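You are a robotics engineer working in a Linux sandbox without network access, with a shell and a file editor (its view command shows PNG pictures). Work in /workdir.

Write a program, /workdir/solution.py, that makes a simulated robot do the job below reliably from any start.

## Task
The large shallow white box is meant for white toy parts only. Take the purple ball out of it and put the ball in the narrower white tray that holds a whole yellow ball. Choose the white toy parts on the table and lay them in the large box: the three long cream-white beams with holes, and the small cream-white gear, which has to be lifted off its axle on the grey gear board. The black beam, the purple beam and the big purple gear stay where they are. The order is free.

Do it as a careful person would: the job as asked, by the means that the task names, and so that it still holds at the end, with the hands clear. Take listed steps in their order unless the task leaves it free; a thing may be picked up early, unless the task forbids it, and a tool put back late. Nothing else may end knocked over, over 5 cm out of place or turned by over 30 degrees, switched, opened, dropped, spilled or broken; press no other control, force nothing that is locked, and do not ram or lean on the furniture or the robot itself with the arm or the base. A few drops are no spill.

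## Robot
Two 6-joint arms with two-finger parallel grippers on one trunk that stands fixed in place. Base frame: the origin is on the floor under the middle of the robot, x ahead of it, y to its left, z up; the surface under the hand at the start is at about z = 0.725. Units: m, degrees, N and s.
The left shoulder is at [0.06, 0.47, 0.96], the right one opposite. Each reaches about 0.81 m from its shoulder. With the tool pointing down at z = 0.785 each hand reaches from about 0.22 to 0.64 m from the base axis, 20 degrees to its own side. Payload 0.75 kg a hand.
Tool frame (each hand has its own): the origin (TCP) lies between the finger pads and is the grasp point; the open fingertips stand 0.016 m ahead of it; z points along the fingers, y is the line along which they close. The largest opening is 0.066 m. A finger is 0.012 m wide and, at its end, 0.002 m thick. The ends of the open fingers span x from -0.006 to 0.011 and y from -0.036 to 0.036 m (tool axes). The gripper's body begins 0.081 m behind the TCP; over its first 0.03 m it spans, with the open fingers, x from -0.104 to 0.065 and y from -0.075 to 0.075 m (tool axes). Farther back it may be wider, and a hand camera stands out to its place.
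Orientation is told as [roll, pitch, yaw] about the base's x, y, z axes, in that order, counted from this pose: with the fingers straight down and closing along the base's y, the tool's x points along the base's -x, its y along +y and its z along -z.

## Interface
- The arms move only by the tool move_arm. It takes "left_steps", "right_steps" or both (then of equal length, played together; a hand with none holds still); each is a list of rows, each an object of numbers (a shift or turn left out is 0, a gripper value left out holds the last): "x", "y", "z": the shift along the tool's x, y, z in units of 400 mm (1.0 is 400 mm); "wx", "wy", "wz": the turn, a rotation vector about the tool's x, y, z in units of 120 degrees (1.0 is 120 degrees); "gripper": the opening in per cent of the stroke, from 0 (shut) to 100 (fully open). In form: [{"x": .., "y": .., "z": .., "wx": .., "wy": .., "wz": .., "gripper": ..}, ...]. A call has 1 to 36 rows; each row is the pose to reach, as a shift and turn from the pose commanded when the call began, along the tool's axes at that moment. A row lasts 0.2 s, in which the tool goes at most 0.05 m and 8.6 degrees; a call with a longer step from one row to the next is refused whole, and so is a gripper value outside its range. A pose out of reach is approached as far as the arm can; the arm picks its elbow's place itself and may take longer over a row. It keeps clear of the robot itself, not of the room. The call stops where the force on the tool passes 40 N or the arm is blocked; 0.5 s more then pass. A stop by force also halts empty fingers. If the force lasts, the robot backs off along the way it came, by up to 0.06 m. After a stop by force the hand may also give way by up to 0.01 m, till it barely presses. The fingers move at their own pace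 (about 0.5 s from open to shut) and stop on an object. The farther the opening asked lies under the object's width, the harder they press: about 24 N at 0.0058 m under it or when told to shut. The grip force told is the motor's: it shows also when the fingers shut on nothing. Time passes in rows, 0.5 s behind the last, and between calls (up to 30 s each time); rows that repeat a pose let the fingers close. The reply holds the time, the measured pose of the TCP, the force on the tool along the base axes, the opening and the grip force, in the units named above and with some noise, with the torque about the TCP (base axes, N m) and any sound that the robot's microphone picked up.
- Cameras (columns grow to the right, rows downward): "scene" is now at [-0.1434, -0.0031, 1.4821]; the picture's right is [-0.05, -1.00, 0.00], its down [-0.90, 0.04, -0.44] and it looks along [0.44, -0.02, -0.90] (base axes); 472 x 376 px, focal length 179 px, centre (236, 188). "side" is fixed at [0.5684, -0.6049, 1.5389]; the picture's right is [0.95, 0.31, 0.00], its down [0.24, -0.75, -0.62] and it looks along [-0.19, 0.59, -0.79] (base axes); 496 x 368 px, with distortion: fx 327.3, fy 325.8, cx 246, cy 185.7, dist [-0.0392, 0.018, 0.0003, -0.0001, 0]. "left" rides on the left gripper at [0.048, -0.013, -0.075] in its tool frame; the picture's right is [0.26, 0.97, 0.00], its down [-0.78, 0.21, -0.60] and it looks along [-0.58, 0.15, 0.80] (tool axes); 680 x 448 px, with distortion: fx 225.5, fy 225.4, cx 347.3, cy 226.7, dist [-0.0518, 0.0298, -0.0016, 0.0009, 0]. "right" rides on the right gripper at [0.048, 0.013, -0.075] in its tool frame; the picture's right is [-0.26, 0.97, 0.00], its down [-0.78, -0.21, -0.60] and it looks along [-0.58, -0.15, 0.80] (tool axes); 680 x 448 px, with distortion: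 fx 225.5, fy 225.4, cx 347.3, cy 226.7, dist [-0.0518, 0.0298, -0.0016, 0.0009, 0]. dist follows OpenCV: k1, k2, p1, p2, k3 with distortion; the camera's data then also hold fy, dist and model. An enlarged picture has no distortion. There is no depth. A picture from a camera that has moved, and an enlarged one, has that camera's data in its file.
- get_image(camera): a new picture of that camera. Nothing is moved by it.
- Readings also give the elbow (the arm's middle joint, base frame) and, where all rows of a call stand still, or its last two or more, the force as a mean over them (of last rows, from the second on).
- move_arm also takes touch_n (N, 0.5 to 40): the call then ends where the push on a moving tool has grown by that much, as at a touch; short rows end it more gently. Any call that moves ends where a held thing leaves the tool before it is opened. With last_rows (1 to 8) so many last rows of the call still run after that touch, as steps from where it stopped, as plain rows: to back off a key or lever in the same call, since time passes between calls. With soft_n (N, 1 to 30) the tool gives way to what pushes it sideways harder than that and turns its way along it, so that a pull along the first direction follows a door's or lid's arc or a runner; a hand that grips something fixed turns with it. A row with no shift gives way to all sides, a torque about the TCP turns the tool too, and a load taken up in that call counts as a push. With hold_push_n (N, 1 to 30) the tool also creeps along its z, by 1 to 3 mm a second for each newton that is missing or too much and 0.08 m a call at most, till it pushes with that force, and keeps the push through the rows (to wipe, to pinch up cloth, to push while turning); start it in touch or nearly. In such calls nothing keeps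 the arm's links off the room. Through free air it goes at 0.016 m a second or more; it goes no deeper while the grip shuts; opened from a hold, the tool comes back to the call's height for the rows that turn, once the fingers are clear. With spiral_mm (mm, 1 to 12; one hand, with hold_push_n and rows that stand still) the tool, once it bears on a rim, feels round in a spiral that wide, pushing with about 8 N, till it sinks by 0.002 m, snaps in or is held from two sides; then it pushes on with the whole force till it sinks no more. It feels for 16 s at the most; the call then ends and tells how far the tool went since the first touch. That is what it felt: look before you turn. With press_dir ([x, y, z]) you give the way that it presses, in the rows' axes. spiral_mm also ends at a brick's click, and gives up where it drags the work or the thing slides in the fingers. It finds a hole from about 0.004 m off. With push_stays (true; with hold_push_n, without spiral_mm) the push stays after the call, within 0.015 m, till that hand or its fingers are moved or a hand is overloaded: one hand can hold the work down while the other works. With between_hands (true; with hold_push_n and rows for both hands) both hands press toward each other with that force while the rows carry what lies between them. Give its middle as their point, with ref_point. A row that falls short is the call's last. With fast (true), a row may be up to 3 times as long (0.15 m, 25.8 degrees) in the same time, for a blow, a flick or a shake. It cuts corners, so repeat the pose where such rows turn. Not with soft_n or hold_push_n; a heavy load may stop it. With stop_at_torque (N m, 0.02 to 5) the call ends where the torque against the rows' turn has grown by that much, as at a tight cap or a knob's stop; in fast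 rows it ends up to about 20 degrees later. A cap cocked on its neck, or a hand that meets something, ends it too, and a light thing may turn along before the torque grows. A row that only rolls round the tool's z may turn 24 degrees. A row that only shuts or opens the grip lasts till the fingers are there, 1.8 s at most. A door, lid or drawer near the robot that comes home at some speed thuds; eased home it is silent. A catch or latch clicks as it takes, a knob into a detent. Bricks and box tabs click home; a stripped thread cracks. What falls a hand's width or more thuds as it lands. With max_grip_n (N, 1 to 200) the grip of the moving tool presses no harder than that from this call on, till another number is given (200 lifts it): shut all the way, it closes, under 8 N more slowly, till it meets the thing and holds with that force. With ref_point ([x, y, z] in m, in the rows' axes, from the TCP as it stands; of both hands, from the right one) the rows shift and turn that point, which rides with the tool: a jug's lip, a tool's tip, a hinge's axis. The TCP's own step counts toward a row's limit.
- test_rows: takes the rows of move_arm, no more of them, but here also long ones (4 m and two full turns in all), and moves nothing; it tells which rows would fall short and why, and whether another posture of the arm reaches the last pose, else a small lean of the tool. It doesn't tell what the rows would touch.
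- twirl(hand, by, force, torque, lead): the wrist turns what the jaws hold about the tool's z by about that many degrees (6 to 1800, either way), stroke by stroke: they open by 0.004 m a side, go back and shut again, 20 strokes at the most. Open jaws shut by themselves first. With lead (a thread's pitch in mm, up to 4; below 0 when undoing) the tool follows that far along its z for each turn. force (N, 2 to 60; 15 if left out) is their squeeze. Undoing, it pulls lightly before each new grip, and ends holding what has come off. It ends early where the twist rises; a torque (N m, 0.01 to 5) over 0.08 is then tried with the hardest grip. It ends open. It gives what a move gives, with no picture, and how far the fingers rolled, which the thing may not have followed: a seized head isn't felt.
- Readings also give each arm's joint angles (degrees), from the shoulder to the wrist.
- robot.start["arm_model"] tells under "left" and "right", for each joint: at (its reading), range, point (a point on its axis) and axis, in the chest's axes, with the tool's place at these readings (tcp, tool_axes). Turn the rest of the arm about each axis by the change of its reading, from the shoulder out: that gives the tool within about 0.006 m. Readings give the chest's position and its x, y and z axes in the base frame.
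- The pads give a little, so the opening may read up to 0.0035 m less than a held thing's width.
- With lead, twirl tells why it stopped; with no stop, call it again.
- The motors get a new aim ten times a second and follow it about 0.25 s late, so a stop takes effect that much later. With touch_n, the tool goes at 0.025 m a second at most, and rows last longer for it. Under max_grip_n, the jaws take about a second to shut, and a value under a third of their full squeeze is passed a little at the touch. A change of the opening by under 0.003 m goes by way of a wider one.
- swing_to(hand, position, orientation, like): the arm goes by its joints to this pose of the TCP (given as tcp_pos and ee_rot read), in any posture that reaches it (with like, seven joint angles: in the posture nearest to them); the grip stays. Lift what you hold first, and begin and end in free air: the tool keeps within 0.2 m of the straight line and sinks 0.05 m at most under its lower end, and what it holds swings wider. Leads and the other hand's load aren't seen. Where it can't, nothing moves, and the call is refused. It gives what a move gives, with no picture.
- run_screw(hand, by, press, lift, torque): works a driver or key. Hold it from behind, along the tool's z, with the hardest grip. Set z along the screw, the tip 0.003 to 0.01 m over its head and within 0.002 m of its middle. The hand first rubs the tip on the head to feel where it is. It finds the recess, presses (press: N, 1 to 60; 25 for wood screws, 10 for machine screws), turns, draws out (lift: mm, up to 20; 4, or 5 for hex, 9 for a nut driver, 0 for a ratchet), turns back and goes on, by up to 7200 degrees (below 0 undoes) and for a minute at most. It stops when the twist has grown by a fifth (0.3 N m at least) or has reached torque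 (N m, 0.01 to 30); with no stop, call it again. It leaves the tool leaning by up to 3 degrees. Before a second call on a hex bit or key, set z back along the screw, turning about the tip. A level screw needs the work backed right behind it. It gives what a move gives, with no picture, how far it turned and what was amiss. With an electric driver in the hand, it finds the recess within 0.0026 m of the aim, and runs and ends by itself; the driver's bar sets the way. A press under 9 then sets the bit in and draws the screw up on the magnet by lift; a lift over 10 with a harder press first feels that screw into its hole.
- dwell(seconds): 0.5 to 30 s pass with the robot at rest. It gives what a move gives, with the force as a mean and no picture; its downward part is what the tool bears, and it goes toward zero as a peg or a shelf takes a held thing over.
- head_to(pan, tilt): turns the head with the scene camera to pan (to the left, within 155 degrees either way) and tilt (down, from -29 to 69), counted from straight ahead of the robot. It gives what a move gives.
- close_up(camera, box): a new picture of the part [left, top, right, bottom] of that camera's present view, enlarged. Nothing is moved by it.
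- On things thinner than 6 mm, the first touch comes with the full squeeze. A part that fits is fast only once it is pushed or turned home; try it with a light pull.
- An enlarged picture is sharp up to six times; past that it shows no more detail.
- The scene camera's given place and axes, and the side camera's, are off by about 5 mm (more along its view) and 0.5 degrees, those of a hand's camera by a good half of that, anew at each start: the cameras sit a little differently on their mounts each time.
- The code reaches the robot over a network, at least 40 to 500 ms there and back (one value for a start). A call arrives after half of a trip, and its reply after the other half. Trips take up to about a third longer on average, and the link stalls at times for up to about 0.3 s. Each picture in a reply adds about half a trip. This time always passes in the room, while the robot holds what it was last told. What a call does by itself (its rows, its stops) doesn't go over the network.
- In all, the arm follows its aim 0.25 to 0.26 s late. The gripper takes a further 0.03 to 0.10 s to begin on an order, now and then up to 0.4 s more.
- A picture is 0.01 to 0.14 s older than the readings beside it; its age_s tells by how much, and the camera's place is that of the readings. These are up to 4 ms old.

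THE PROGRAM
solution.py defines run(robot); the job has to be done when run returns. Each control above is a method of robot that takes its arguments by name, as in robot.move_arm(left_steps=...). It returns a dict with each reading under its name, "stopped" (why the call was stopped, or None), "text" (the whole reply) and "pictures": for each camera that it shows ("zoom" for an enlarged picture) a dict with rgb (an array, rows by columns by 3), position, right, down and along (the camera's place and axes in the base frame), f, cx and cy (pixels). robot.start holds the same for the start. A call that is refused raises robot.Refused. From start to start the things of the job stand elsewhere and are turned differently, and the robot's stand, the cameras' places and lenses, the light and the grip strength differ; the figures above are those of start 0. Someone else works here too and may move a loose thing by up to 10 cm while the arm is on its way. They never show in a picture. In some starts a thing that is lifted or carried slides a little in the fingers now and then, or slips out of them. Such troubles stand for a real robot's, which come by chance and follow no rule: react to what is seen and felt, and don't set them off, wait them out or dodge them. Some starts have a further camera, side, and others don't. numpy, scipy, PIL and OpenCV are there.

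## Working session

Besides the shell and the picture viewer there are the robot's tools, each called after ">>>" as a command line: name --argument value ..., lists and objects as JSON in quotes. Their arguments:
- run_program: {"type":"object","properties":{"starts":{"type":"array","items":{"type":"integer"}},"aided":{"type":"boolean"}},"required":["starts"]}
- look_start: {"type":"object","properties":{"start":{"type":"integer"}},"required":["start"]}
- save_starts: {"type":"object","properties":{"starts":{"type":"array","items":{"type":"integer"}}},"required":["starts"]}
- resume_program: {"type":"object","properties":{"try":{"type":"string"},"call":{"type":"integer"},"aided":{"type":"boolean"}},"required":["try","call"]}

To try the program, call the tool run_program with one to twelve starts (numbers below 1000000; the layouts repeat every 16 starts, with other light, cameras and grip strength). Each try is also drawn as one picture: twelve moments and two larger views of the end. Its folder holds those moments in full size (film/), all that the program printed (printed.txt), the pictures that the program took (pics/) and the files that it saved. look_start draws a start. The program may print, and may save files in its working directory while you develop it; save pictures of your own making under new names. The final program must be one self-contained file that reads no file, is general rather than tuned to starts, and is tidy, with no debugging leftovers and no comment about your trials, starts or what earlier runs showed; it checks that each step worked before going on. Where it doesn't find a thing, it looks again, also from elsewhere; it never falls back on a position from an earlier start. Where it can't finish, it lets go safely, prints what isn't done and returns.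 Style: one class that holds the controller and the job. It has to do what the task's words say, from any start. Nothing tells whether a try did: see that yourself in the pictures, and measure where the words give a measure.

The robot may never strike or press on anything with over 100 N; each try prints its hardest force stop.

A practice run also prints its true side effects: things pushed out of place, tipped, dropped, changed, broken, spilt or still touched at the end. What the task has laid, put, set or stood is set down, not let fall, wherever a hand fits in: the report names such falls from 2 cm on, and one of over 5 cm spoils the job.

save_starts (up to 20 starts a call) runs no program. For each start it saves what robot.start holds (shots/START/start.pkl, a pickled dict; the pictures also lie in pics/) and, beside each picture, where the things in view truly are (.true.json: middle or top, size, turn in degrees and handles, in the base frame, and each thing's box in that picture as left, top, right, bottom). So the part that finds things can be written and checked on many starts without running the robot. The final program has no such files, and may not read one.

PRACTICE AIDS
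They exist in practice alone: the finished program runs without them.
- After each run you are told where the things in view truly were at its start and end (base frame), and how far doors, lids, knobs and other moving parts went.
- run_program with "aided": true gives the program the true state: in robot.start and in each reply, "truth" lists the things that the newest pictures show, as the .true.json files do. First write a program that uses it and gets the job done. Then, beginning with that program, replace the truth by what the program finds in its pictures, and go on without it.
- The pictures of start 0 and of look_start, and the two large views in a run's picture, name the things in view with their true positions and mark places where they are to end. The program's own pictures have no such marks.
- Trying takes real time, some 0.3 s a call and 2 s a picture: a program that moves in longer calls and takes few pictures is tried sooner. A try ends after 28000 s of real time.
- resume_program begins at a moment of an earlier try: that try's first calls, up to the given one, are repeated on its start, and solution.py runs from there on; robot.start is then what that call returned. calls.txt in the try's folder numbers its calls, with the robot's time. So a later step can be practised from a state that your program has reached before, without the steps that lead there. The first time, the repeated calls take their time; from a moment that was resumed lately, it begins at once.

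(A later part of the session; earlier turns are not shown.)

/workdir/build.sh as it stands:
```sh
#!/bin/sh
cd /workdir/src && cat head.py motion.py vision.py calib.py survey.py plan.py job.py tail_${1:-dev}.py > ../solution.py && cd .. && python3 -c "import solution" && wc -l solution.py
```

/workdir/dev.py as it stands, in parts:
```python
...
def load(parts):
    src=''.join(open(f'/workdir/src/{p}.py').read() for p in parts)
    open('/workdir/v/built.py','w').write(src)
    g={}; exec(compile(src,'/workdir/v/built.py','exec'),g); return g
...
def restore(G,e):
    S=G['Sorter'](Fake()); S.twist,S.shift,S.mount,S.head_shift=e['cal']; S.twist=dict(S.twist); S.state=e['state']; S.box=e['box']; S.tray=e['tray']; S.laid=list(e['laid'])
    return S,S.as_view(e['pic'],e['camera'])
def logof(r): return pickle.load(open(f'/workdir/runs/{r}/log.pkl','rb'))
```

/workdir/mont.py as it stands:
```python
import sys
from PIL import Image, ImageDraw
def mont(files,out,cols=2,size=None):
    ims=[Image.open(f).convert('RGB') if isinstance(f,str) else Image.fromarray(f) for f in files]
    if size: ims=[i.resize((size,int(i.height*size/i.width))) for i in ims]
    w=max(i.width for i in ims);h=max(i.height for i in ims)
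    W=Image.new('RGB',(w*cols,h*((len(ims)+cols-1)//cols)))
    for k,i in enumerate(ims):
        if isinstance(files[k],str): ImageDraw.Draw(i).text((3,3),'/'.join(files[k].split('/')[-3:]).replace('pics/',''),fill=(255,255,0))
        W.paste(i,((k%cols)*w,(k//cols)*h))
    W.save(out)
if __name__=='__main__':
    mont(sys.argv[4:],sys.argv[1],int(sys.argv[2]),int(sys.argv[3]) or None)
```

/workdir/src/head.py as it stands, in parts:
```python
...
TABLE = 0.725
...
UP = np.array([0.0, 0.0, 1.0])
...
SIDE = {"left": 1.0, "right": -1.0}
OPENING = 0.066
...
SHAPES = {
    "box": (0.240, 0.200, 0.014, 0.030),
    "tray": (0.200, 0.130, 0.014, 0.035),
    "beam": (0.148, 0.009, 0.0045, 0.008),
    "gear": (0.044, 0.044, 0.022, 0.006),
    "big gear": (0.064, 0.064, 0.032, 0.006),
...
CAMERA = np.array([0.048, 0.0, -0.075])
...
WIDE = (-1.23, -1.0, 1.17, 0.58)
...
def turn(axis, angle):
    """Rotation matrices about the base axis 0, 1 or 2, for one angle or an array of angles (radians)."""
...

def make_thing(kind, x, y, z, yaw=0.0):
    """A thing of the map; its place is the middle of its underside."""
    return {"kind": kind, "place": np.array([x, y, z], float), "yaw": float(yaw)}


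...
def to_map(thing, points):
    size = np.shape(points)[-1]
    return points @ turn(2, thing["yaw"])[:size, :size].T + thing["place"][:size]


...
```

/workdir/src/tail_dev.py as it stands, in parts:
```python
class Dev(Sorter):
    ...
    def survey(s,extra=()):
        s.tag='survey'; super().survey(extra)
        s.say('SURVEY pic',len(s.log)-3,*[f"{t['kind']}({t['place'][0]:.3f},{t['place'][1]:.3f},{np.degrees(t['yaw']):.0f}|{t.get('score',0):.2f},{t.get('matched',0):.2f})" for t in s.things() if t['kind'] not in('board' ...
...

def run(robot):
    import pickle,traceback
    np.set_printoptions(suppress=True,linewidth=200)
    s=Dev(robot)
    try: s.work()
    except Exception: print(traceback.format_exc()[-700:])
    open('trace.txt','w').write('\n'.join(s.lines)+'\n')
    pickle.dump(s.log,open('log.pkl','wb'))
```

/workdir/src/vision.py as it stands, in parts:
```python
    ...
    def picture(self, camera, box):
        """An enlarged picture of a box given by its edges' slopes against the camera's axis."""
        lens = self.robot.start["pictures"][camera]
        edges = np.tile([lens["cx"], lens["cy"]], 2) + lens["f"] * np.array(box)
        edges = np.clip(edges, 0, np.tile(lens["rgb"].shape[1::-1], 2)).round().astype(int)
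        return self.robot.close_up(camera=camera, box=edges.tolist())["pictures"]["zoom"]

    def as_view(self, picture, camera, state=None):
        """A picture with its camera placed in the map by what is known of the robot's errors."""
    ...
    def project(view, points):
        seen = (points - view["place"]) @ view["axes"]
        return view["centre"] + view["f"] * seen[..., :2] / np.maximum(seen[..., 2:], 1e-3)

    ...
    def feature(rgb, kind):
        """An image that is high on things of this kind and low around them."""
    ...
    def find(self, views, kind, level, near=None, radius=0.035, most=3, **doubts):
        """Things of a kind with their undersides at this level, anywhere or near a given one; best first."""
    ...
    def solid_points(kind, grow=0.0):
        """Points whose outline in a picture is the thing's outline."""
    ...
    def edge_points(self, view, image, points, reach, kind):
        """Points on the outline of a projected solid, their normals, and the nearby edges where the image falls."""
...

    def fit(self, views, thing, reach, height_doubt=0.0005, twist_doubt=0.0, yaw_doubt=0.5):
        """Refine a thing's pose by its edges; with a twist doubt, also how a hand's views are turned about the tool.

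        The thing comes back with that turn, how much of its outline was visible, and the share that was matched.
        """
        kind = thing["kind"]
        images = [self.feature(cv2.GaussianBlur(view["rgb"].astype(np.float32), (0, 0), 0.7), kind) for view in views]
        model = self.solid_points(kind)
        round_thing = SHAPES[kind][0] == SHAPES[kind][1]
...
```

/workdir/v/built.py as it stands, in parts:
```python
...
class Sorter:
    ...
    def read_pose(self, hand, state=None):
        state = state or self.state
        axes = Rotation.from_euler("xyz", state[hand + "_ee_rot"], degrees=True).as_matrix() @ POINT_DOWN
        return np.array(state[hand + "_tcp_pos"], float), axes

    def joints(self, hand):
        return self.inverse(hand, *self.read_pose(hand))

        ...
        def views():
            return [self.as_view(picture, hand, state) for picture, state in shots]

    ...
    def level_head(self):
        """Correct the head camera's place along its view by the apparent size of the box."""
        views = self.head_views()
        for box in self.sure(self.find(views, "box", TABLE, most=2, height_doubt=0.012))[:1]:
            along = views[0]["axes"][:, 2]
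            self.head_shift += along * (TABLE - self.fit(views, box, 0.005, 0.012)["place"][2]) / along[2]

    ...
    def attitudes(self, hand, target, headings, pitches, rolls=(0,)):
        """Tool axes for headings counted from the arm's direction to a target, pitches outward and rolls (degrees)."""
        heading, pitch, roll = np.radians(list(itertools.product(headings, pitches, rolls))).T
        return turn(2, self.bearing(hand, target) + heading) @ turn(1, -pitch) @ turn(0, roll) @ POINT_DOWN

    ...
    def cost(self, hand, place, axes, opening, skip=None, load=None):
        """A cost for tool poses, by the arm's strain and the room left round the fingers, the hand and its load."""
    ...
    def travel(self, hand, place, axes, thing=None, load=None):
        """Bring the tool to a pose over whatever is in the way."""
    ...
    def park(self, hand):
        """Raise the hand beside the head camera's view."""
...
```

```bash
cd /workdir && python3 - <<'E'
s=open('src/vision.py').read()
a=s.index('    def fit(')
s=s[:a]+'''    def fit(self, views, thing, reach, height_doubt=0.0005, twist_doubt=0.0, yaw_doubt=0.5, others=()):
        """Refine a thing's pose by its edges and those of others that move with it.

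        With a twist doubt, a hand's views may also turn about the tool. The thing comes back with that turn,
        how much outline was visible, and the share of it that was matched.
        """
        sights = []
        for view in views:
            rgb = cv2.GaussianBlur(view["rgb"].astype(np.float32), (0, 0), 0.7)
            for member in [thing, *others]:
                solid = to_map(member, self.solid_points(member["kind"]))
                if ((solid - view["place"]) @ view["axes"][:, 2]).min() > 0.01:
                    local = (solid - thing["place"]) @ turn(2, thing["yaw"])
                    sights.append((view, member["kind"], self.feature(rgb, member["kind"]), local))
        round_thing = SHAPES[thing["kind"]][0] == SHAPES[thing["kind"]][1]
        doubt = np.array([0.05, 0.05, height_doubt, 1e-5 if round_thing else yaw_doubt] + [max(twist_doubt, 1e-6)] * 3)

        def posed(x):
            change = x * doubt
            spin = Rotation.from_rotvec(change[4:]).as_matrix()
            turned = [dict(v, place=v["pivot"] + spin @ (v["place"] - v["pivot"]), axes=spin @ v["axes"])
                      for v, *_ in sights]
            return dict(thing, place=thing["place"] + change[:3], yaw=thing["yaw"] + change[3], spin=spin), turned

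        def misfit(x, matches):
            moved, turned = posed(x)
            return np.concatenate([((self.project(view, to_map(moved, local)) - edge) * normal).sum(axis=1)
                                   for view, (local, normal, edge) in zip(turned, matches)])

        x = np.zeros(7)
        for span in np.geomspace(reach, 0.0025, 5):
            moved, turned = posed(x)
            matches, visible = [], 0
            for view, (_, kind, image, local) in zip(turned, sights):
                solid, normal, edge, count = self.edge_points(view, image, to_map(moved, local), span, kind)
                matches.append(((solid - moved["place"]) @ turn(2, moved["yaw"]), normal, edge))
                visible += count
            if sum(len(match[0]) for match in matches) < 15:
                return dict(thing, matched=0.0, visible=visible / 120, spin=np.eye(3))
            slack = max(0.8, 0.15 * span * views[0]["f"] / np.linalg.norm(moved["place"] - views[0]["place"]))
            for _ in range(3):
                weight = 0.4 / np.sqrt(1 + (misfit(x, matches) / (2 * slack)) ** 2) / slack
                x = least_squares(lambda v, w=weight, m=matches: np.r_[w * misfit(v, m), v], x, method="lm").x
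        return dict(posed(x)[0], matched=(np.abs(misfit(x, matches)) < 2.0).sum() / visible, visible=visible / 120)
'''
open('src/vision.py','w').write(s)
s=open('src/tail_dev.py').read()
a=s.index('def run(robot)')
open('src/tail_exp.py','w').write(s[:a]+'''
def run(robot):
    import pickle
    s=Dev(robot); rng=np.random.default_rng(1)
    for h in SIDE: s.park(h)
    s.state=robot.head_to(pan=0,tilt=55); s.level_head(); s.survey()
    for h in SIDE:
        s.tag='exp'
        for t in [s.box,s.box,s.gear,s.gear,s.tray]+s.beams+[s.box]:
            target=t['place']*.75+s.box['place']*.25; target[2]=TABLE
            if np.linalg.norm((target-s.shoulder[h])[:2])>.7: continue
            axes=s.attitudes(h,target,np.arange(-90,91,15),np.arange(-25,41,5))
            stands=target-axes@(rng.uniform(.24,.33)*turn(1,-np.radians(14))@UP+CAMERA)
            k=np.argmin(s.cost(h,stands,axes,OPENING)+rng.uniform(0,.5,len(axes)))
            s.travel(h,stands[k],axes[k]); s.picture(h,WIDE)
        s.park(h)
    pickle.dump(s.log,open('log.pkl','wb'))
''')
E
./build.sh exp
```

```text
1091 solution.py
```

>>> run_program --starts '[20,29,24]' --aided true

```text
start 20: the program ran to its end; ended at 74 s after 42 calls; force stops 0; side effects: none; picture: runs/008_start20/film.png
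truly, at the start (base frame, m): plastic ball middle [0.255, 0.156, 0.755], turned -45.0 degrees; white ball tray top [0.297, 0.479, 0.728], turned 3.0 degrees; long kit beam middle [0.385, -0.071, 0.729], turned -61.0 degrees; white empty parts tray top [0.255, 0.156, 0.728], turned -45.0 degrees; long kit beam middle [0.532, 0.176, 0.729], turned 18.0 degrees; long kit beam middle [0.474, 0.049, 0.729], turned -45.0 degrees; small gear middle [0.492, 0.343, 0.758], turned -45.0 degrees; long kit beam middle [0.41, -0.014, 0.729], turned -45.0 degrees; empty parts tray middle [0.255, 0.156, 0.74], turned -45.0 degrees; big gear middle [0.456, 0.379, 0.758], turned -45.0 degrees; plastic ball middle [0.234, 0.492, 0.755], turned 5.0 degrees; ball tray middle [0.297, 0.479, 0.742], turned 3.0 degrees; gear board middle [0.474, 0.361, 0.747], turned -45.0 degrees; long kit beam middle [0.523, 0.495, 0.729], turned -55.0 degrees
truly, at the end (base frame, m): plastic ball middle [0.255, 0.156, 0.755], turned -45.0 degrees; white ball tray top [0.297, 0.479, 0.728], turned 3.0 degrees; long kit beam middle [0.385, -0.071, 0.729], turned -61.0 degrees; white empty parts tray top [0.255, 0.156, 0.728], turned -45.0 degrees; long kit beam middle [0.532, 0.176, 0.729], turned 18.0 degrees; long kit beam middle [0.474, 0.049, 0.729], turned -45.0 degrees; small gear middle [0.492, 0.343, 0.758], turned -45.0 degrees; plastic ball middle [0.234, 0.492, 0.755], turned 5.0 degrees; ball tray middle [0.297, 0.479, 0.742], turned 3.0 degrees; big gear middle [0.456, 0.379, 0.758], turned -45.0 degrees; gear board middle [0.474, 0.361, 0.747], turned -45.0 degrees; empty parts tray middle [0.255, 0.156, 0.74], turned -45.0 degrees

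start 29: the program ran to its end; ended at 82 s after 39 calls; force stops 0; side effects: none; picture: runs/008_start29/film.png
truly, at the start (base frame, m): plastic ball middle [0.38, -0.042, 0.755], turned -90.0 degrees; white ball tray top [0.542, 0.264, 0.728], turned -7.0 degrees; long kit beam middle [0.309, -0.261, 0.729], turned 68.0 degrees; white empty parts tray top [0.38, -0.042, 0.728], turned -90.0 degrees; long kit beam middle [0.584, -0.189, 0.729], turned 5.0 degrees; long kit beam middle [0.49, -0.247, 0.729], turned -175.0 degrees; small gear middle [0.59, -0.105, 0.758], turned -90.0 degrees; long kit beam middle [0.37, -0.272, 0.729], turned -90.0 degrees; empty parts tray middle [0.38, -0.042, 0.74], turned -90.0 degrees; plastic ball middle [0.482, 0.288, 0.755], turned -5.0 degrees; big gear middle [0.59, -0.055, 0.758], turned -90.0 degrees; gear board middle [0.59, -0.08, 0.747], turned -90.0 degrees; ball tray middle [0.542, 0.264, 0.742], turned -7.0 degrees; sponge middle [0.73, -0.3, 0.741]; long kit beam middle [0.72, -0.02, 0.729], turned -100.0 degrees
truly, at the end (base frame, m): plastic ball middle [0.38, -0.042, 0.755], turned -90.0 degrees; white ball tray top [0.542, 0.264, 0.728], turned -7.0 degrees; long kit beam middle [0.309, -0.261, 0.729], turned 68.0 degrees; white empty parts tray top [0.38, -0.042, 0.728], turned -90.0 degrees; long kit beam middle [0.584, -0.189, 0.729], turned 5.0 degrees; long kit beam middle [0.49, -0.247, 0.729], turned -175.0 degrees; small gear middle [0.59, -0.105, 0.758], turned -90.0 degrees; printer front flap middle [0.52, 0.575, 0.935], turned to -0.0 degrees (shut 0.0, open 88.0); print key middle [0.624, 0.427, 1.151], slid to -0.0 (shut 0.0, open 0.002); stop key middle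 [0.626, 0.394, 1.151], slid to -0.0 (shut 0.0, open 0.002); long kit beam middle [0.37, -0.272, 0.729], turned -90.0 degrees; printer power switch middle [0.52, 0.391, 0.791], turned to 24.0 degrees (shut 0.0, open 24.0); funnel middle [0.32, 0.64, 0.787], turned -90.0 degrees; plastic ball middle [0.482, 0.288, 0.755], turned -5.0 degrees
truly, parts that move: printer front flap turns from 0 (shut) to 88 (open) degrees: -0 at the start, -0 to -0 on the way, -0 at the end; print key slides from 0 (shut) to 2 (open) mm: -0 at the start, -0 to -0 on the way, -0 at the end; stop key slides from 0 (shut) to 2 (open) mm: -0 at the start, -0 to -0 on the way, -0 at the end; printer power switch turns from 0 (shut) to 24 (open) degrees: 24 at the start, 24 to 24 on the way, 24 at the end

start 24: the program ran to its end; ended at 77 s after 42 calls; force stops 0; side effects: none; picture: runs/008_start24/film.png
truly, at the start (base frame, m): plastic ball middle [0.257, 0.158, 0.755], turned -45.0 degrees; white ball tray top [0.277, 0.501, 0.728], turned -4.0 degrees; long kit beam middle [0.38, -0.061, 0.729], turned -61.0 degrees; white empty parts tray top [0.257, 0.158, 0.728], turned -45.0 degrees; long kit beam middle [0.619, 0.202, 0.729], turned 90.0 degrees; long kit beam middle [0.477, 0.053, 0.729], turned -45.0 degrees; small gear middle [0.492, 0.343, 0.758], turned -45.0 degrees; big gear middle [0.456, 0.379, 0.758], turned -45.0 degrees; gear board middle [0.474, 0.361, 0.747], turned -45.0 degrees; ball tray middle [0.277, 0.501, 0.742], turned -4.0 degrees; plastic ball middle [0.216, 0.521, 0.755], turned -2.0 degrees; long kit beam middle [0.413, -0.011, 0.729], turned -45.0 degrees; long kit beam middle [0.523, 0.495, 0.729], turned -55.0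 degrees; empty parts tray middle [0.257, 0.158, 0.74], turned -45.0 degrees; stop key middle [0.164, 0.721, 1.151], slid to -0.0 (shut 0.0, open 0.002); print key middle [0.139, 0.743, 1.151], slid to -0.0 (shut 0.0, open 0.002)
truly, at the end (base frame, m): plastic ball middle [0.257, 0.158, 0.755], turned -45.0 degrees; white ball tray top [0.277, 0.501, 0.728], turned -4.0 degrees; long kit beam middle [0.38, -0.061, 0.729], turned -61.0 degrees; white empty parts tray top [0.257, 0.158, 0.728], turned -45.0 degrees; long kit beam middle [0.619, 0.202, 0.729], turned 90.0 degrees; long kit beam middle [0.477, 0.053, 0.729], turned -45.0 degrees; small gear middle [0.492, 0.343, 0.758], turned -45.0 degrees; stop key middle [0.164, 0.721, 1.151], slid to -0.0 (shut 0.0, open 0.002); plastic ball middle [0.216, 0.521, 0.755], turned -2.0 degrees; ball tray middle [0.277, 0.501, 0.742], turned -4.0 degrees; print key middle [0.139, 0.743, 1.151], slid to -0.0 (shut 0.0, open 0.002); big gear middle [0.456, 0.379, 0.758], turned -45.0 degrees; gear board middle [0.474, 0.361, 0.747], turned -45.0 degrees; empty parts tray middle [0.257, 0.158, 0.74], turned -45.0 degrees
truly, parts that move: stop key slides from 0 (shut) to 2 (open) mm: -0 at the start, -0 to -0 on the way, -0 at the end; print key slides from 0 (shut) to 2 (open) mm: -0 at the start, -0 to -0 on the way, -0 at the end
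```

```bash
cd /workdir && cat > t9.py <<'E'
from dev import *
from scipy.spatial.transform import Rotation
G=load(['head','motion','vision','calib','survey','plan','job']); mk=G['make_thing']; TABLE=.725; turn=G['turn']
D={}
for r in ('008_start20','008_start29','008_start24'):
    L=logof(r); S,_=restore(G,L[3]); S.head_views=lambda:[restore(G,e)[1] for e in L[3:6]]; S.survey()
    things=[t for t in S.things() if t['kind'] not in('board','axle','box')]; box=S.box
    for h in ('left','right'):
        tw=np.eye(3); sh=np.zeros(3); az0=None; D[r,h]=[]
        for e in L:
            if e['camera']!=h: continue
            S.state=e['state']; q=S.joints(h); best=None
            for guess in ([tw] if az0 is None else [tw,turn(2,q[0]-az0)@tw@turn(2,az0-q[0])]):
                S.twist[h]=guess.copy(); S.shift[h]=sh.copy()
                b=box
                if az0 is None:
                    b=S.find([S.as_view(e['pic'],h)],'box',TABLE,box,.075,1)[0]; b=S.fit([S.as_view(e['pic'],h)],dict(b,yaw=box['yaw']),.025,.008,.08,.005)
                    S.twist[h]=b['spin']@S.twist[h]; S.shift[h]+=box['place']-b['place']
                for reach in (.02,.008):
                    b=S.fit([S.as_view(e['pic'],h)],box,reach,.008,.05,1e-4,things)
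                    S.twist[h]=b['spin']@S.twist[h]; S.shift[h]+=box['place']-b['place']
                if best is None or b['matched']>best[0]['matched']: best=(b,S.twist[h].copy(),S.shift[h].copy())
            b,t,s=best
            if b['matched']>.75: tw,sh,az0=t,s,q[0]; D[r,h].append((q,t,s))
            w=Rotation.from_matrix(t).as_rotvec(degrees=True); R=S.read_pose(h)[1]
            print(r[-2:],h[0],np.degrees(q).round().astype(int),'base',w,'arm',turn(2,-q[0])@w,'shift',(s*1e3).round(),f"m{b['matched']:.2f} v{b['visible']:.1f}")
pickle.dump(D,open('v/tw.pkl','wb'))
E
python3 t9.py | sed 's/  */ /g'
```

```text
20 l [-58 -1 123 0 44 0] base [ 3.1 -5.2 -3.9] arm [ 6. -0.1 -3.9] shift [12. -4. -3.] m0.93 v4.4
20 l [-81 24 87 23 80 61] base [ 0.3 -5.7 -3.1] arm [ 5.6 -0.6 -3.1] shift [ 21. -15. 9.] m0.98 v4.0
20 l [-25 16 106 0 48 0] base [ 1. -4. -6.] arm [ 2.6 -3.2 -6. ] shift [ 4. 12. -0.] m0.77 v2.5
20 l [-27 44 65 3 85 12] base [ 7.2 -4.4 -2.1] arm [ 8.5 -0.6 -2.1] shift [ 9. 0. -1.] m1.00 v2.6
20 l [-24 -20 129 2 66 -21] base [ 6.6 -3.3 -2.5] arm [ 7.3 -0.4 -2.5] shift [ 9. 2. -0.] m0.89 v4.3
20 l [-41 24 93 6 50 -23] base [ 5. -5. -3.7] arm [ 7. -0.6 -3.7] shift [ 7. -4. -5.] m0.99 v3.7
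20 l [-65 37 62 6 72 -38] base [ 2.8 -6.4 -1.9] arm [ 7. -0.2 -1.9] shift [10. -5. -4.] m0.99 v3.1
20 l [-47 20 97 0 44 -1] base [ 4.3 -5.3 -3.8] arm [ 6.8 -0.5 -3.8] shift [ 7. -4. -7.] m0.99 v2.4
20 l [-58 22 92 0 70 0] base [ 3.5 -5.6 -3.3] arm [ 6.6 -0.1 -3.3] shift [16. -2. -3.] m0.95 v4.9
20 r [ 80 34 84 -19 36 36] base [ 2.7 3.3 -3.5] arm [ 3.7 -2.1 -3.5] shift [ 0. -6. 4.] m0.95 v5.0
20 r [ 62 48 62 20 52 -49] base [ 2.5 2.5 -4.3] arm [ 3.4 -1. -4.3] shift [ 6. -2. 10.] m0.83 v4.3
20 r [56 23 87 0 55 -1] base [ 3.6 2.2 -3.3] arm [ 3.9 -1.8 -3.3] shift [ 4. -6. 10.] m0.91 v5.0
20 r [61 39 64 -8 58 23] base [ 3.4 2.3 -3.4] arm [ 3.7 -1.9 -3.4] shift [ 0. -2. 5.] m0.89 v3.9
20 r [ 50 50 67 46 55 -93] base [ 2. 2.2 -4.5] arm [ 3. -0.1 -4.5] shift [14. -4. 11.] m0.92 v5.0
29 l [-57 39 68 0 58 0] base [ 1. 0.6 -0.6] arm [ 0.1 1.1 -0.6] shift [9. 9. 2.] m0.89 v4.5
29 l [ -86 38 83 48 56 -101] base [ 1.7 -0.5 0.3] arm [0.7 1.7 0.3] shift [11. 12. 1.] m0.88 v6.1
29 l [-32 35 79 1 57 -1] base [ 0.5 1.3 -0.7] arm [-0.2 1.4 -0.7] shift [10. 8. 5.] m0.99 v2.0
29 l [-46 49 59 -19 62 64] base [ 0.2 0.7 -0.9] arm [-0.3 0.6 -0.9] shift [9. 9. 4.] m0.93 v5.2
29 r [ 62 17 104 -16 37 35] base [ 3.8 1.9 -1.5] arm [ 3.5 -2.4 -1.5] shift [-3. -0. 5.] m0.88 v4.3
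29 r [ 49 29 84 6 52 -22] base [ 4.4 0.2 -2.1] arm [ 3. -3.1 -2.1] shift [2. 2. 8.] m0.96 v5.5
29 r [ 58 29 93 -41 42 77] base [ 3.3 2.7 -0.7] arm [ 4. -1.4 -0.7] shift [-6. -1. 0.] m0.95 v4.8
29 r [ 65 42 80 -48 55 99] base [ 4.6 2.9 -0.6] arm [ 4.6 -2.9 -0.6] shift [-10. -6. -6.] m0.84 v4.3
29 r [ 50 39 75 -27 56 75] base [4.8 1.7 0.2] arm [ 4.4 -2.6 0.2] shift [-5. -1. 2.] m0.96 v3.0
29 r [36 37 65 0 78 47] base [ 4.4 0.2 -0.9] arm [ 3.7 -2.4 -0.9] shift [ 1. 10. 6.] m0.99 v3.5
29 r [ 57 24 93 -16 67 -71] base [ 4. 1.5 -1.3] arm [ 3.5 -2.6 -1.3] shift [-4. 7. 2.] m0.98 v2.9
29 r [53 22 88 0 56 0] base [ 4.5 1.1 -1.6] arm [ 3.6 -2.9 -1.6] shift [-1. 3. 8.] m0.95 v4.9
24 l [-57 -2 123 1 44 -1] base [-0.2 -1.2 -4.3] arm [ 0.9 -0.8 -4.3] shift [ 5. -5. -0.] m0.96 v4.3
24 l [-80 23 88 23 80 61] base [ 1. 2. -4.7] arm [-1.8 1.3 -4.7] shift [ 0. -3. -4.] m0.90 v3.7
24 l [-25 17 106 0 47 0] base [ 0.2 -1.6 -4.8] arm [ 0.8 -1.4 -4.8] shift [ 8. -1. -3.] m0.94 v2.9
24 l [-27 44 65 3 85 11] base [-2.2 0.6 -4.6] arm [-2.3 -0.5 -4.6] shift [ 9. -1. -3.] m0.99 v3.1
24 l [-20 -24 131 2 68 -21] base [-0.5 -1.1 -4.7] arm [-0.1 -1.2 -4.7] shift [ 6. -1. -2.] m0.92 v4.6
24 l [-62 32 80 6 53 -22] base [-0.5 -1.1 -5.1] arm [ 0.7 -1. -5.1] shift [ 5. -1. -1.] m0.87 v2.4
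24 l [-54 31 73 7 68 -39] base [-0.3 -0.3 -5.4] arm [ 0.1 -0.4 -5.4] shift [ 8. -2. -2.] m0.97 v3.6
24 l [-30 21 95 0 45 0] base [ 0.7 -2. -4.8] arm [ 1.7 -1.4 -4.8] shift [ 9. -1. -2.] m0.86 v3.8
24 l [-57 22 93 0 70 0] base [ 5.7 -2.1 -5. ] arm [ 4.9 3.6 -5. ] shift [ -3. -24. -3.] m0.66 v4.4
24 r [ 80 35 83 -19 36 36] base [ 0.6 -2.1 1.2] arm [-2. -0.9 1.2] shift [-8. 4. 2.] m0.95 v4.9
24 r [ 62 49 60 20 53 -49] base [-0.5 -2.4 0.7] arm [-2.3 -0.7 0.7] shift [-2. -0. 0.] m0.97 v3.7
24 r [58 24 85 0 56 -1] base [ 0.3 -1.9 1.1] arm [-1.4 -1.3 1.1] shift [-2. -5. 6.] m0.97 v5.1
24 r [62 40 63 -8 59 23] base [-0.1 -2.6 0.5] arm [-2.4 -1.2 0.5] shift [-7. 5. 3.] m0.88 v4.0
24 r [ 50 51 66 46 55 -92] base [-1.1 -2. 0.7] arm [-2.2 -0.4 0.7] shift [ 1. -5. -3.] m0.86 v4.2
```

```bash
cd /workdir && ls && cat build.sh && cat src/head.py src/motion.py
```

```text
ana.py
ana2.py
ana3.py
ana4.py
build.sh
dev.py
exp_motion.py
mont.py
pics
runs
shots
solution.py
src
start0
t1.py
t2.py
t3.py
t4.py
t5.py
t6.py
t7.py
t8.py
t9.py
tool_truth.py
v
#!/bin/sh
cd /workdir/src && cat head.py motion.py vision.py calib.py survey.py plan.py job.py tail_${1:-dev}.py > ../solution.py && cd .. && python3 -c "import solution" && wc -l solution.py
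"""Sort the toy kit: the purple ball into the ball tray, the white beams and the white gear into the large box.

The head camera maps the table; each grasp is aimed with the hand's own camera; every step is checked by the grip
or by a new picture, and the map is made anew before each part.
"""

import itertools

import cv2
import numpy as np
from scipy.optimize import least_squares
from scipy.spatial.transform import Rotation

TABLE = 0.725
PLATFORM_FRONT, PLATFORM_TOP, PLATFORM_BOTTOM = 0.182, 0.833, 0.773
UP = np.array([0.0, 0.0, 1.0])
POINT_DOWN = np.diag([-1.0, 1.0, -1.0])
SIDE = {"left": 1.0, "right": -1.0}
OPENING = 0.066
CELL = 0.002
AREA = (0.08, 0.90, -0.62, 0.72)

# Length, width, corner radius and height of each kind of thing.
SHAPES = {
    "box": (0.240, 0.200, 0.014, 0.030),
    "tray": (0.200, 0.130, 0.014, 0.035),
    "beam": (0.148, 0.009, 0.0045, 0.008),
    "gear": (0.044, 0.044, 0.022, 0.006),
    "big gear": (0.064, 0.064, 0.032, 0.006),
    "board": (0.140, 0.090, 0.003, 0.020),
    "axle": (0.010, 0.010, 0.005, 0.044),
    "ball": (0.052, 0.052, 0.026, 0.052),
    "yellow ball": (0.052, 0.052, 0.026, 0.052),
}
# How far inside and outside an outline the search compares, its blur, and the cells from one trial place to the next.
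PROBES = {
    "box": (0.009, 0.013, 0.004, 3),
    "tray": (0.009, 0.013, 0.004, 3),
    "beam": (0.0045, 0.0065, 0.0022, 1),
    "gear": (0.0065, 0.005, 0.002, 1),
    "big gear": (0.0065, 0.005, 0.002, 1),
    "ball": (0.007, 0.008, 0.003, 1),
    "yellow ball": (0.007, 0.008, 0.003, 1),
}
FLOOR = 0.003
WALL_SLOPE = 0.007
GEAR_SEAT, GEAR_SPACING = TABLE + 0.030, 0.050

# Cross-sections of a finger: place along the tool's z, half width, thickness.
FINGER = ((0.016, 0.0052, 0.001), (-0.030, 0.014, 0.020), (-0.050, 0.017, 0.036), (-0.081, 0.018, 0.040))
CAMERA = np.array([0.048, 0.0, -0.075])
# Points on the side of the hand that faces the table, in tool axes: camera, body, drive and wrist.
BODY = np.array([(x, y, z) for xs, ys, z in (((0.060,), (-0.025, 0.0, 0.025), -0.068),
                                             ((0.065,), (-0.030, 0.0, 0.030), -0.085),
                                             ((0.072,), (-0.030, 0.030), -0.115),
                                             ((-0.025, 0.025), (-0.075, -0.04, 0.0, 0.04, 0.075), -0.081),
                                             ((-0.025, 0.025), (-0.075, 0.075), -0.120),
                                             ((-0.108, -0.065), (-0.028, 0.028), -0.085),
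                                             ((-0.045, 0.045), (-0.045, 0.045), -0.180)) for x in xs for y in ys])
SCOUTING = {"right": ((0.24, -0.33), (0.24, -0.05), (0.55, -0.25)), "left": ((0.24, 0.48), (0.24, 0.20), (0.50, 0.15))}
AWKWARD, HOPELESS = 5.0, 30.0

# Parts of a camera's view, as slopes against its axis: left, top, right, bottom.
WIDE = (-1.23, -1.0, 1.17, 0.58)
NEAR = (-0.87, -1.0, 0.86, 0.14)
HEAD_TILES = [(middle - 0.44, -0.37, middle + 0.44, 0.33) for middle in (0.0, -0.52, 0.52)]

# For each part: the opening to approach with, how far ahead of the TCP its middle is held, and the height to aim from.
GRIPS = {"ball": (0.066, 0.002, 0.040), "beam": (0.026, 0.012, 0.020), "gear": (0.060, 0.008, 0.022)}


def turn(axis, angle):
    """Rotation matrices about the base axis 0, 1 or 2, for one angle or an array of angles (radians)."""
    angle = np.asarray(angle, float)
    i, j = (axis + 1) % 3, (axis + 2) % 3
    m = np.zeros(angle.shape + (3, 3))
    m[..., axis, axis] = 1.0
    m[..., i, i] = m[..., j, j] = np.cos(angle)
    m[..., j, i] = np.sin(angle)
    m[..., i, j] = -np.sin(angle)
    return m


def wrap(angle, period=2 * np.pi):
    return (angle + period / 2) % period - period / 2


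def outline(kind, grow=0.0, count=48):
    """Evenly spaced points on a thing's outline seen from above, and the outward directions there."""
    length, width, radius, _ = SHAPES[kind]
    angles = np.radians(np.arange(0.05, 360, 0.1))
    normals = np.c_[np.cos(angles), np.sin(angles)]
    points = np.sign(normals) * [length / 2 - radius, width / 2 - radius] + radius * normals
    points, normals = np.vstack([points, points[:1]]), np.vstack([normals, normals[:1]])
    run = np.r_[0, np.cumsum(np.linalg.norm(np.diff(points, axis=0), axis=1))]
    at = (np.arange(count) + 0.5) * run[-1] / count
    points, normals = (np.c_[np.interp(at, run, a[:, 0]), np.interp(at, run, a[:, 1])] for a in (points, normals))
    return points + grow * normals, normals


def outline_height(kind):
    """How far above its underside a thing shows its outline."""
    return SHAPES[kind][3] * (1.0 if kind in ("box", "tray") else 0.5)


def make_thing(kind, x, y, z, yaw=0.0):
    """A thing of the map; its place is the middle of its underside."""
    return {"kind": kind, "place": np.array([x, y, z], float), "yaw": float(yaw)}


def to_local(thing, points):
    return (np.asarray(points)[..., :2] - thing["place"][:2]) @ turn(2, thing["yaw"])[:2, :2]


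def to_map(thing, points):
    size = np.shape(points)[-1]
    return points @ turn(2, thing["yaw"])[:size, :size].T + thing["place"][:size]


def outside(thing, points):
    """Distance of points from a thing's outline seen from above; negative inside."""
    length, width, radius, _ = SHAPES[thing["kind"]]
    d = np.abs(to_local(thing, points)) - [length / 2 - radius, width / 2 - radius]
    return np.linalg.norm(np.maximum(d, 0), axis=-1) + np.minimum(d.max(axis=-1), 0) - radius


class Sorter:
    """The controller of both arms, the perception and the job."""

    def __init__(self, robot):
        self.robot = robot
        self.state = robot.start
        self.shoulder, self.links, self.command = {}, {}, {}
        self.twist = {hand: np.eye(3) for hand in SIDE}
        self.shift = {hand: np.zeros(3) for hand in SIDE}
        self.mount = {hand: np.zeros(3) for hand in SIDE}
        self.head_shift = np.zeros(3)
        self.calibrated = set()
        self.relays = 0
        self.box = self.tray = self.ball = self.yellow = self.gear = None
        self.beams, self.board, self.laid, self.clutter = [], [], [], []
        for hand in SIDE:
            model = robot.start["arm_model"][hand]
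            chain = np.array([model["point"][1], model["point"][3], model["point"][5], model["tcp"]])
            self.shoulder[hand] = chain[0] + robot.start["chest position"]
            self.links[hand] = np.linalg.norm(np.diff(chain, axis=0), axis=1)
            self.command[hand] = self.joints(hand)

    # ---------------------------------------------------------------- kinematics

    def inverse(self, hand, place, axes):
        """Joint angles (azimuth, shoulder, elbow, three of the wrist) for tool poses; the elbow is 0 out of reach."""
        upper, fore, tool = self.links[hand]
        d = place - tool * axes[..., 2] - self.shoulder[hand]
        span = np.linalg.norm(d, axis=-1)
        azimuth = np.arctan2(d[..., 1], d[..., 0])
        slope = np.arccos(d[..., 2] / span)
        lift = slope - np.arccos(np.clip((upper**2 + span**2 - fore**2) / (2 * upper * span), -1, 1))
        drop = slope + np.arccos(np.clip((fore**2 + span**2 - upper**2) / (2 * fore * span), -1, 1))
        w = np.swapaxes(turn(2, azimuth) @ turn(1, drop), -1, -2) @ axes
        wrist = [np.arctan2(w[..., 1, 2], w[..., 0, 2]), np.arccos(np.clip(w[..., 2, 2], -1, 1)),
                 np.arctan2(w[..., 2, 1], -w[..., 2, 0])]
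        return np.stack([azimuth, lift, drop - lift] + wrist, axis=-1)

    def forward(self, hand, q):
        """Tool place and axes, and the elbow's place, for joint angles."""
        upper, fore, tool = self.links[hand]
        first = turn(2, q[..., 0]) @ turn(1, q[..., 1])
        second = first @ turn(1, q[..., 2])
        axes = second @ turn(2, q[..., 3]) @ turn(1, q[..., 4]) @ turn(2, q[..., 5])
        elbow = self.shoulder[hand] + upper * first[..., 2]
        return elbow + fore * second[..., 2] + tool * axes[..., 2], axes, elbow

    @staticmethod
    def sag_and_play(q):
        """How far each soft joint hangs beyond its command, and the half width of its friction band."""
        load = np.sin(q[1])
        return (np.radians([0, 0.6 + 1.2 * load, 0.35, 0, 0, 0]),
                np.radians([0.17, 0.8 + 0.62 * abs(load), 0.42, 0.15, 0.18, 0.12]))

    def read_pose(self, hand, state=None):
        state = state or self.state
        axes = Rotation.from_euler("xyz", state[hand + "_ee_rot"], degrees=True).as_matrix() @ POINT_DOWN
        return np.array(state[hand + "_tcp_pos"], float), axes

    def joints(self, hand):
        return self.inverse(hand, *self.read_pose(hand))

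    def pose(self, hand, state=None):
        """The tool's pose in the frame of the head camera's map."""
        place, axes = self.read_pose(hand, state)
        return place + self.shift[hand], self.twist[hand] @ axes

    def solve(self, hand, place, axes):
        return self.inverse(hand, place - self.shift[hand], self.twist[hand].T @ axes)

    # ---------------------------------------------------------------- motion

    def send(self, hand, commands, opening=None, **options):
        """Play joint commands as rows of move_arm; returns why the call was stopped, or None."""
        origin, frame, _ = self.forward(hand, self.command[hand])
        places, axes, _ = self.forward(hand, np.array(commands))
        shifts = (places - origin) @ frame / 0.4
        turns = Rotation.from_matrix(frame.T @ axes).as_rotvec(degrees=True) / 120
        rows = [dict(zip(("x", "y", "z", "wx", "wy", "wz"), row)) for row in np.hstack([shifts, turns]).tolist()]
        if opening is not None:
            rows[0]["gripper"] = float(np.clip(100 * opening / OPENING, 0, 100))
        self.state = self.robot.move_arm(**{hand + "_steps": rows}, **options)
        self.command[hand] = np.array(commands[-1])
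        return self.state["stopped"]

    def follow(self, hand, path, **options):
        """Lead the joints through these angles, commanding ahead by their sag and friction."""
        q = self.joints(hand)
        sag, play = self.sag_and_play(q)
        lead = np.clip((self.command[hand] - q + sag) / play, -1, 1)
        commands = []
        for goal in path:
            step = goal - q
            lead = np.where(np.abs(step) > np.radians(0.03), np.sign(step), lead)
            if not commands:
                commands.append(q - sag + 0.9 * play * lead)
            sag, play = self.sag_and_play(goal)
            commands.append(goal - sag + play * lead)
            q = np.where(np.abs(step) > np.radians(0.03), goal, q)
        commands = self.thin_steps(hand, commands)
        before = self.joints(hand)
        stopped = None
        while commands and not stopped:
            stopped = self.send(hand, commands[:36], **options)
            commands = commands[36:]
        q = self.joints(hand)
        sag, play = self.sag_and_play(q)
        dragged = (np.abs(q - before) > np.radians(0.25)) | bool(stopped)
        self.command[hand] = q - sag + np.where(dragged, play * lead, np.clip(self.command[hand] - q + sag, -play, play))
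        return stopped

    def thin_steps(self, hand, commands):
        """Split steps that are longer than a row may be."""
        rows, last = [], self.command[hand]
        for goal in commands:
            places, axes, _ = self.forward(hand, np.array([last, goal]))
            angle = Rotation.from_matrix(axes[0].T @ axes[1]).magnitude()
            parts = int(max(np.linalg.norm(places[1] - places[0]) / 0.042, angle / np.radians(7.5))) + 1
            rows += [last + (goal - last) * (k + 1) / parts for k in range(parts)]
            last = goal
        return rows

    def line(self, hand, start, end, speed):
        """Joint angles, one set a row, along the straight line between two poses; the wrist turns joint by joint."""
        first, last = self.solve(hand, *start), self.solve(hand, *end)
        way = end[0] - start[0]
        count = int(max(np.linalg.norm(way) / (0.2 * speed), np.abs(last - first).max() / np.radians(5))) + 2
        t = np.arange(1, count + 1) / count
        t = (0.5 * t + 0.25 * (1 - np.cos(np.pi * t)))[:, None]
        _, between, _ = self.forward(hand, first + t * (last - first))
        return self.inverse(hand, start[0] - self.shift[hand] + t * way, between)

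    def go(self, hand, place, axes, speed=0.15, within=0.006, **options):
        """Move in a straight line, then correct until the readings are within so many metres of the goal."""
        for _ in range(4):
            stopped = self.follow(hand, self.line(hand, self.pose(hand), (place, axes), speed), **options)
            if stopped or np.linalg.norm(self.pose(hand)[0] - place) < within:
                break
        return stopped

    def grip(self, hand, opening, **options):
        self.send(hand, [self.command[hand]] * 3, opening=opening, **options)
        return self.state[hand + "_width"]
```

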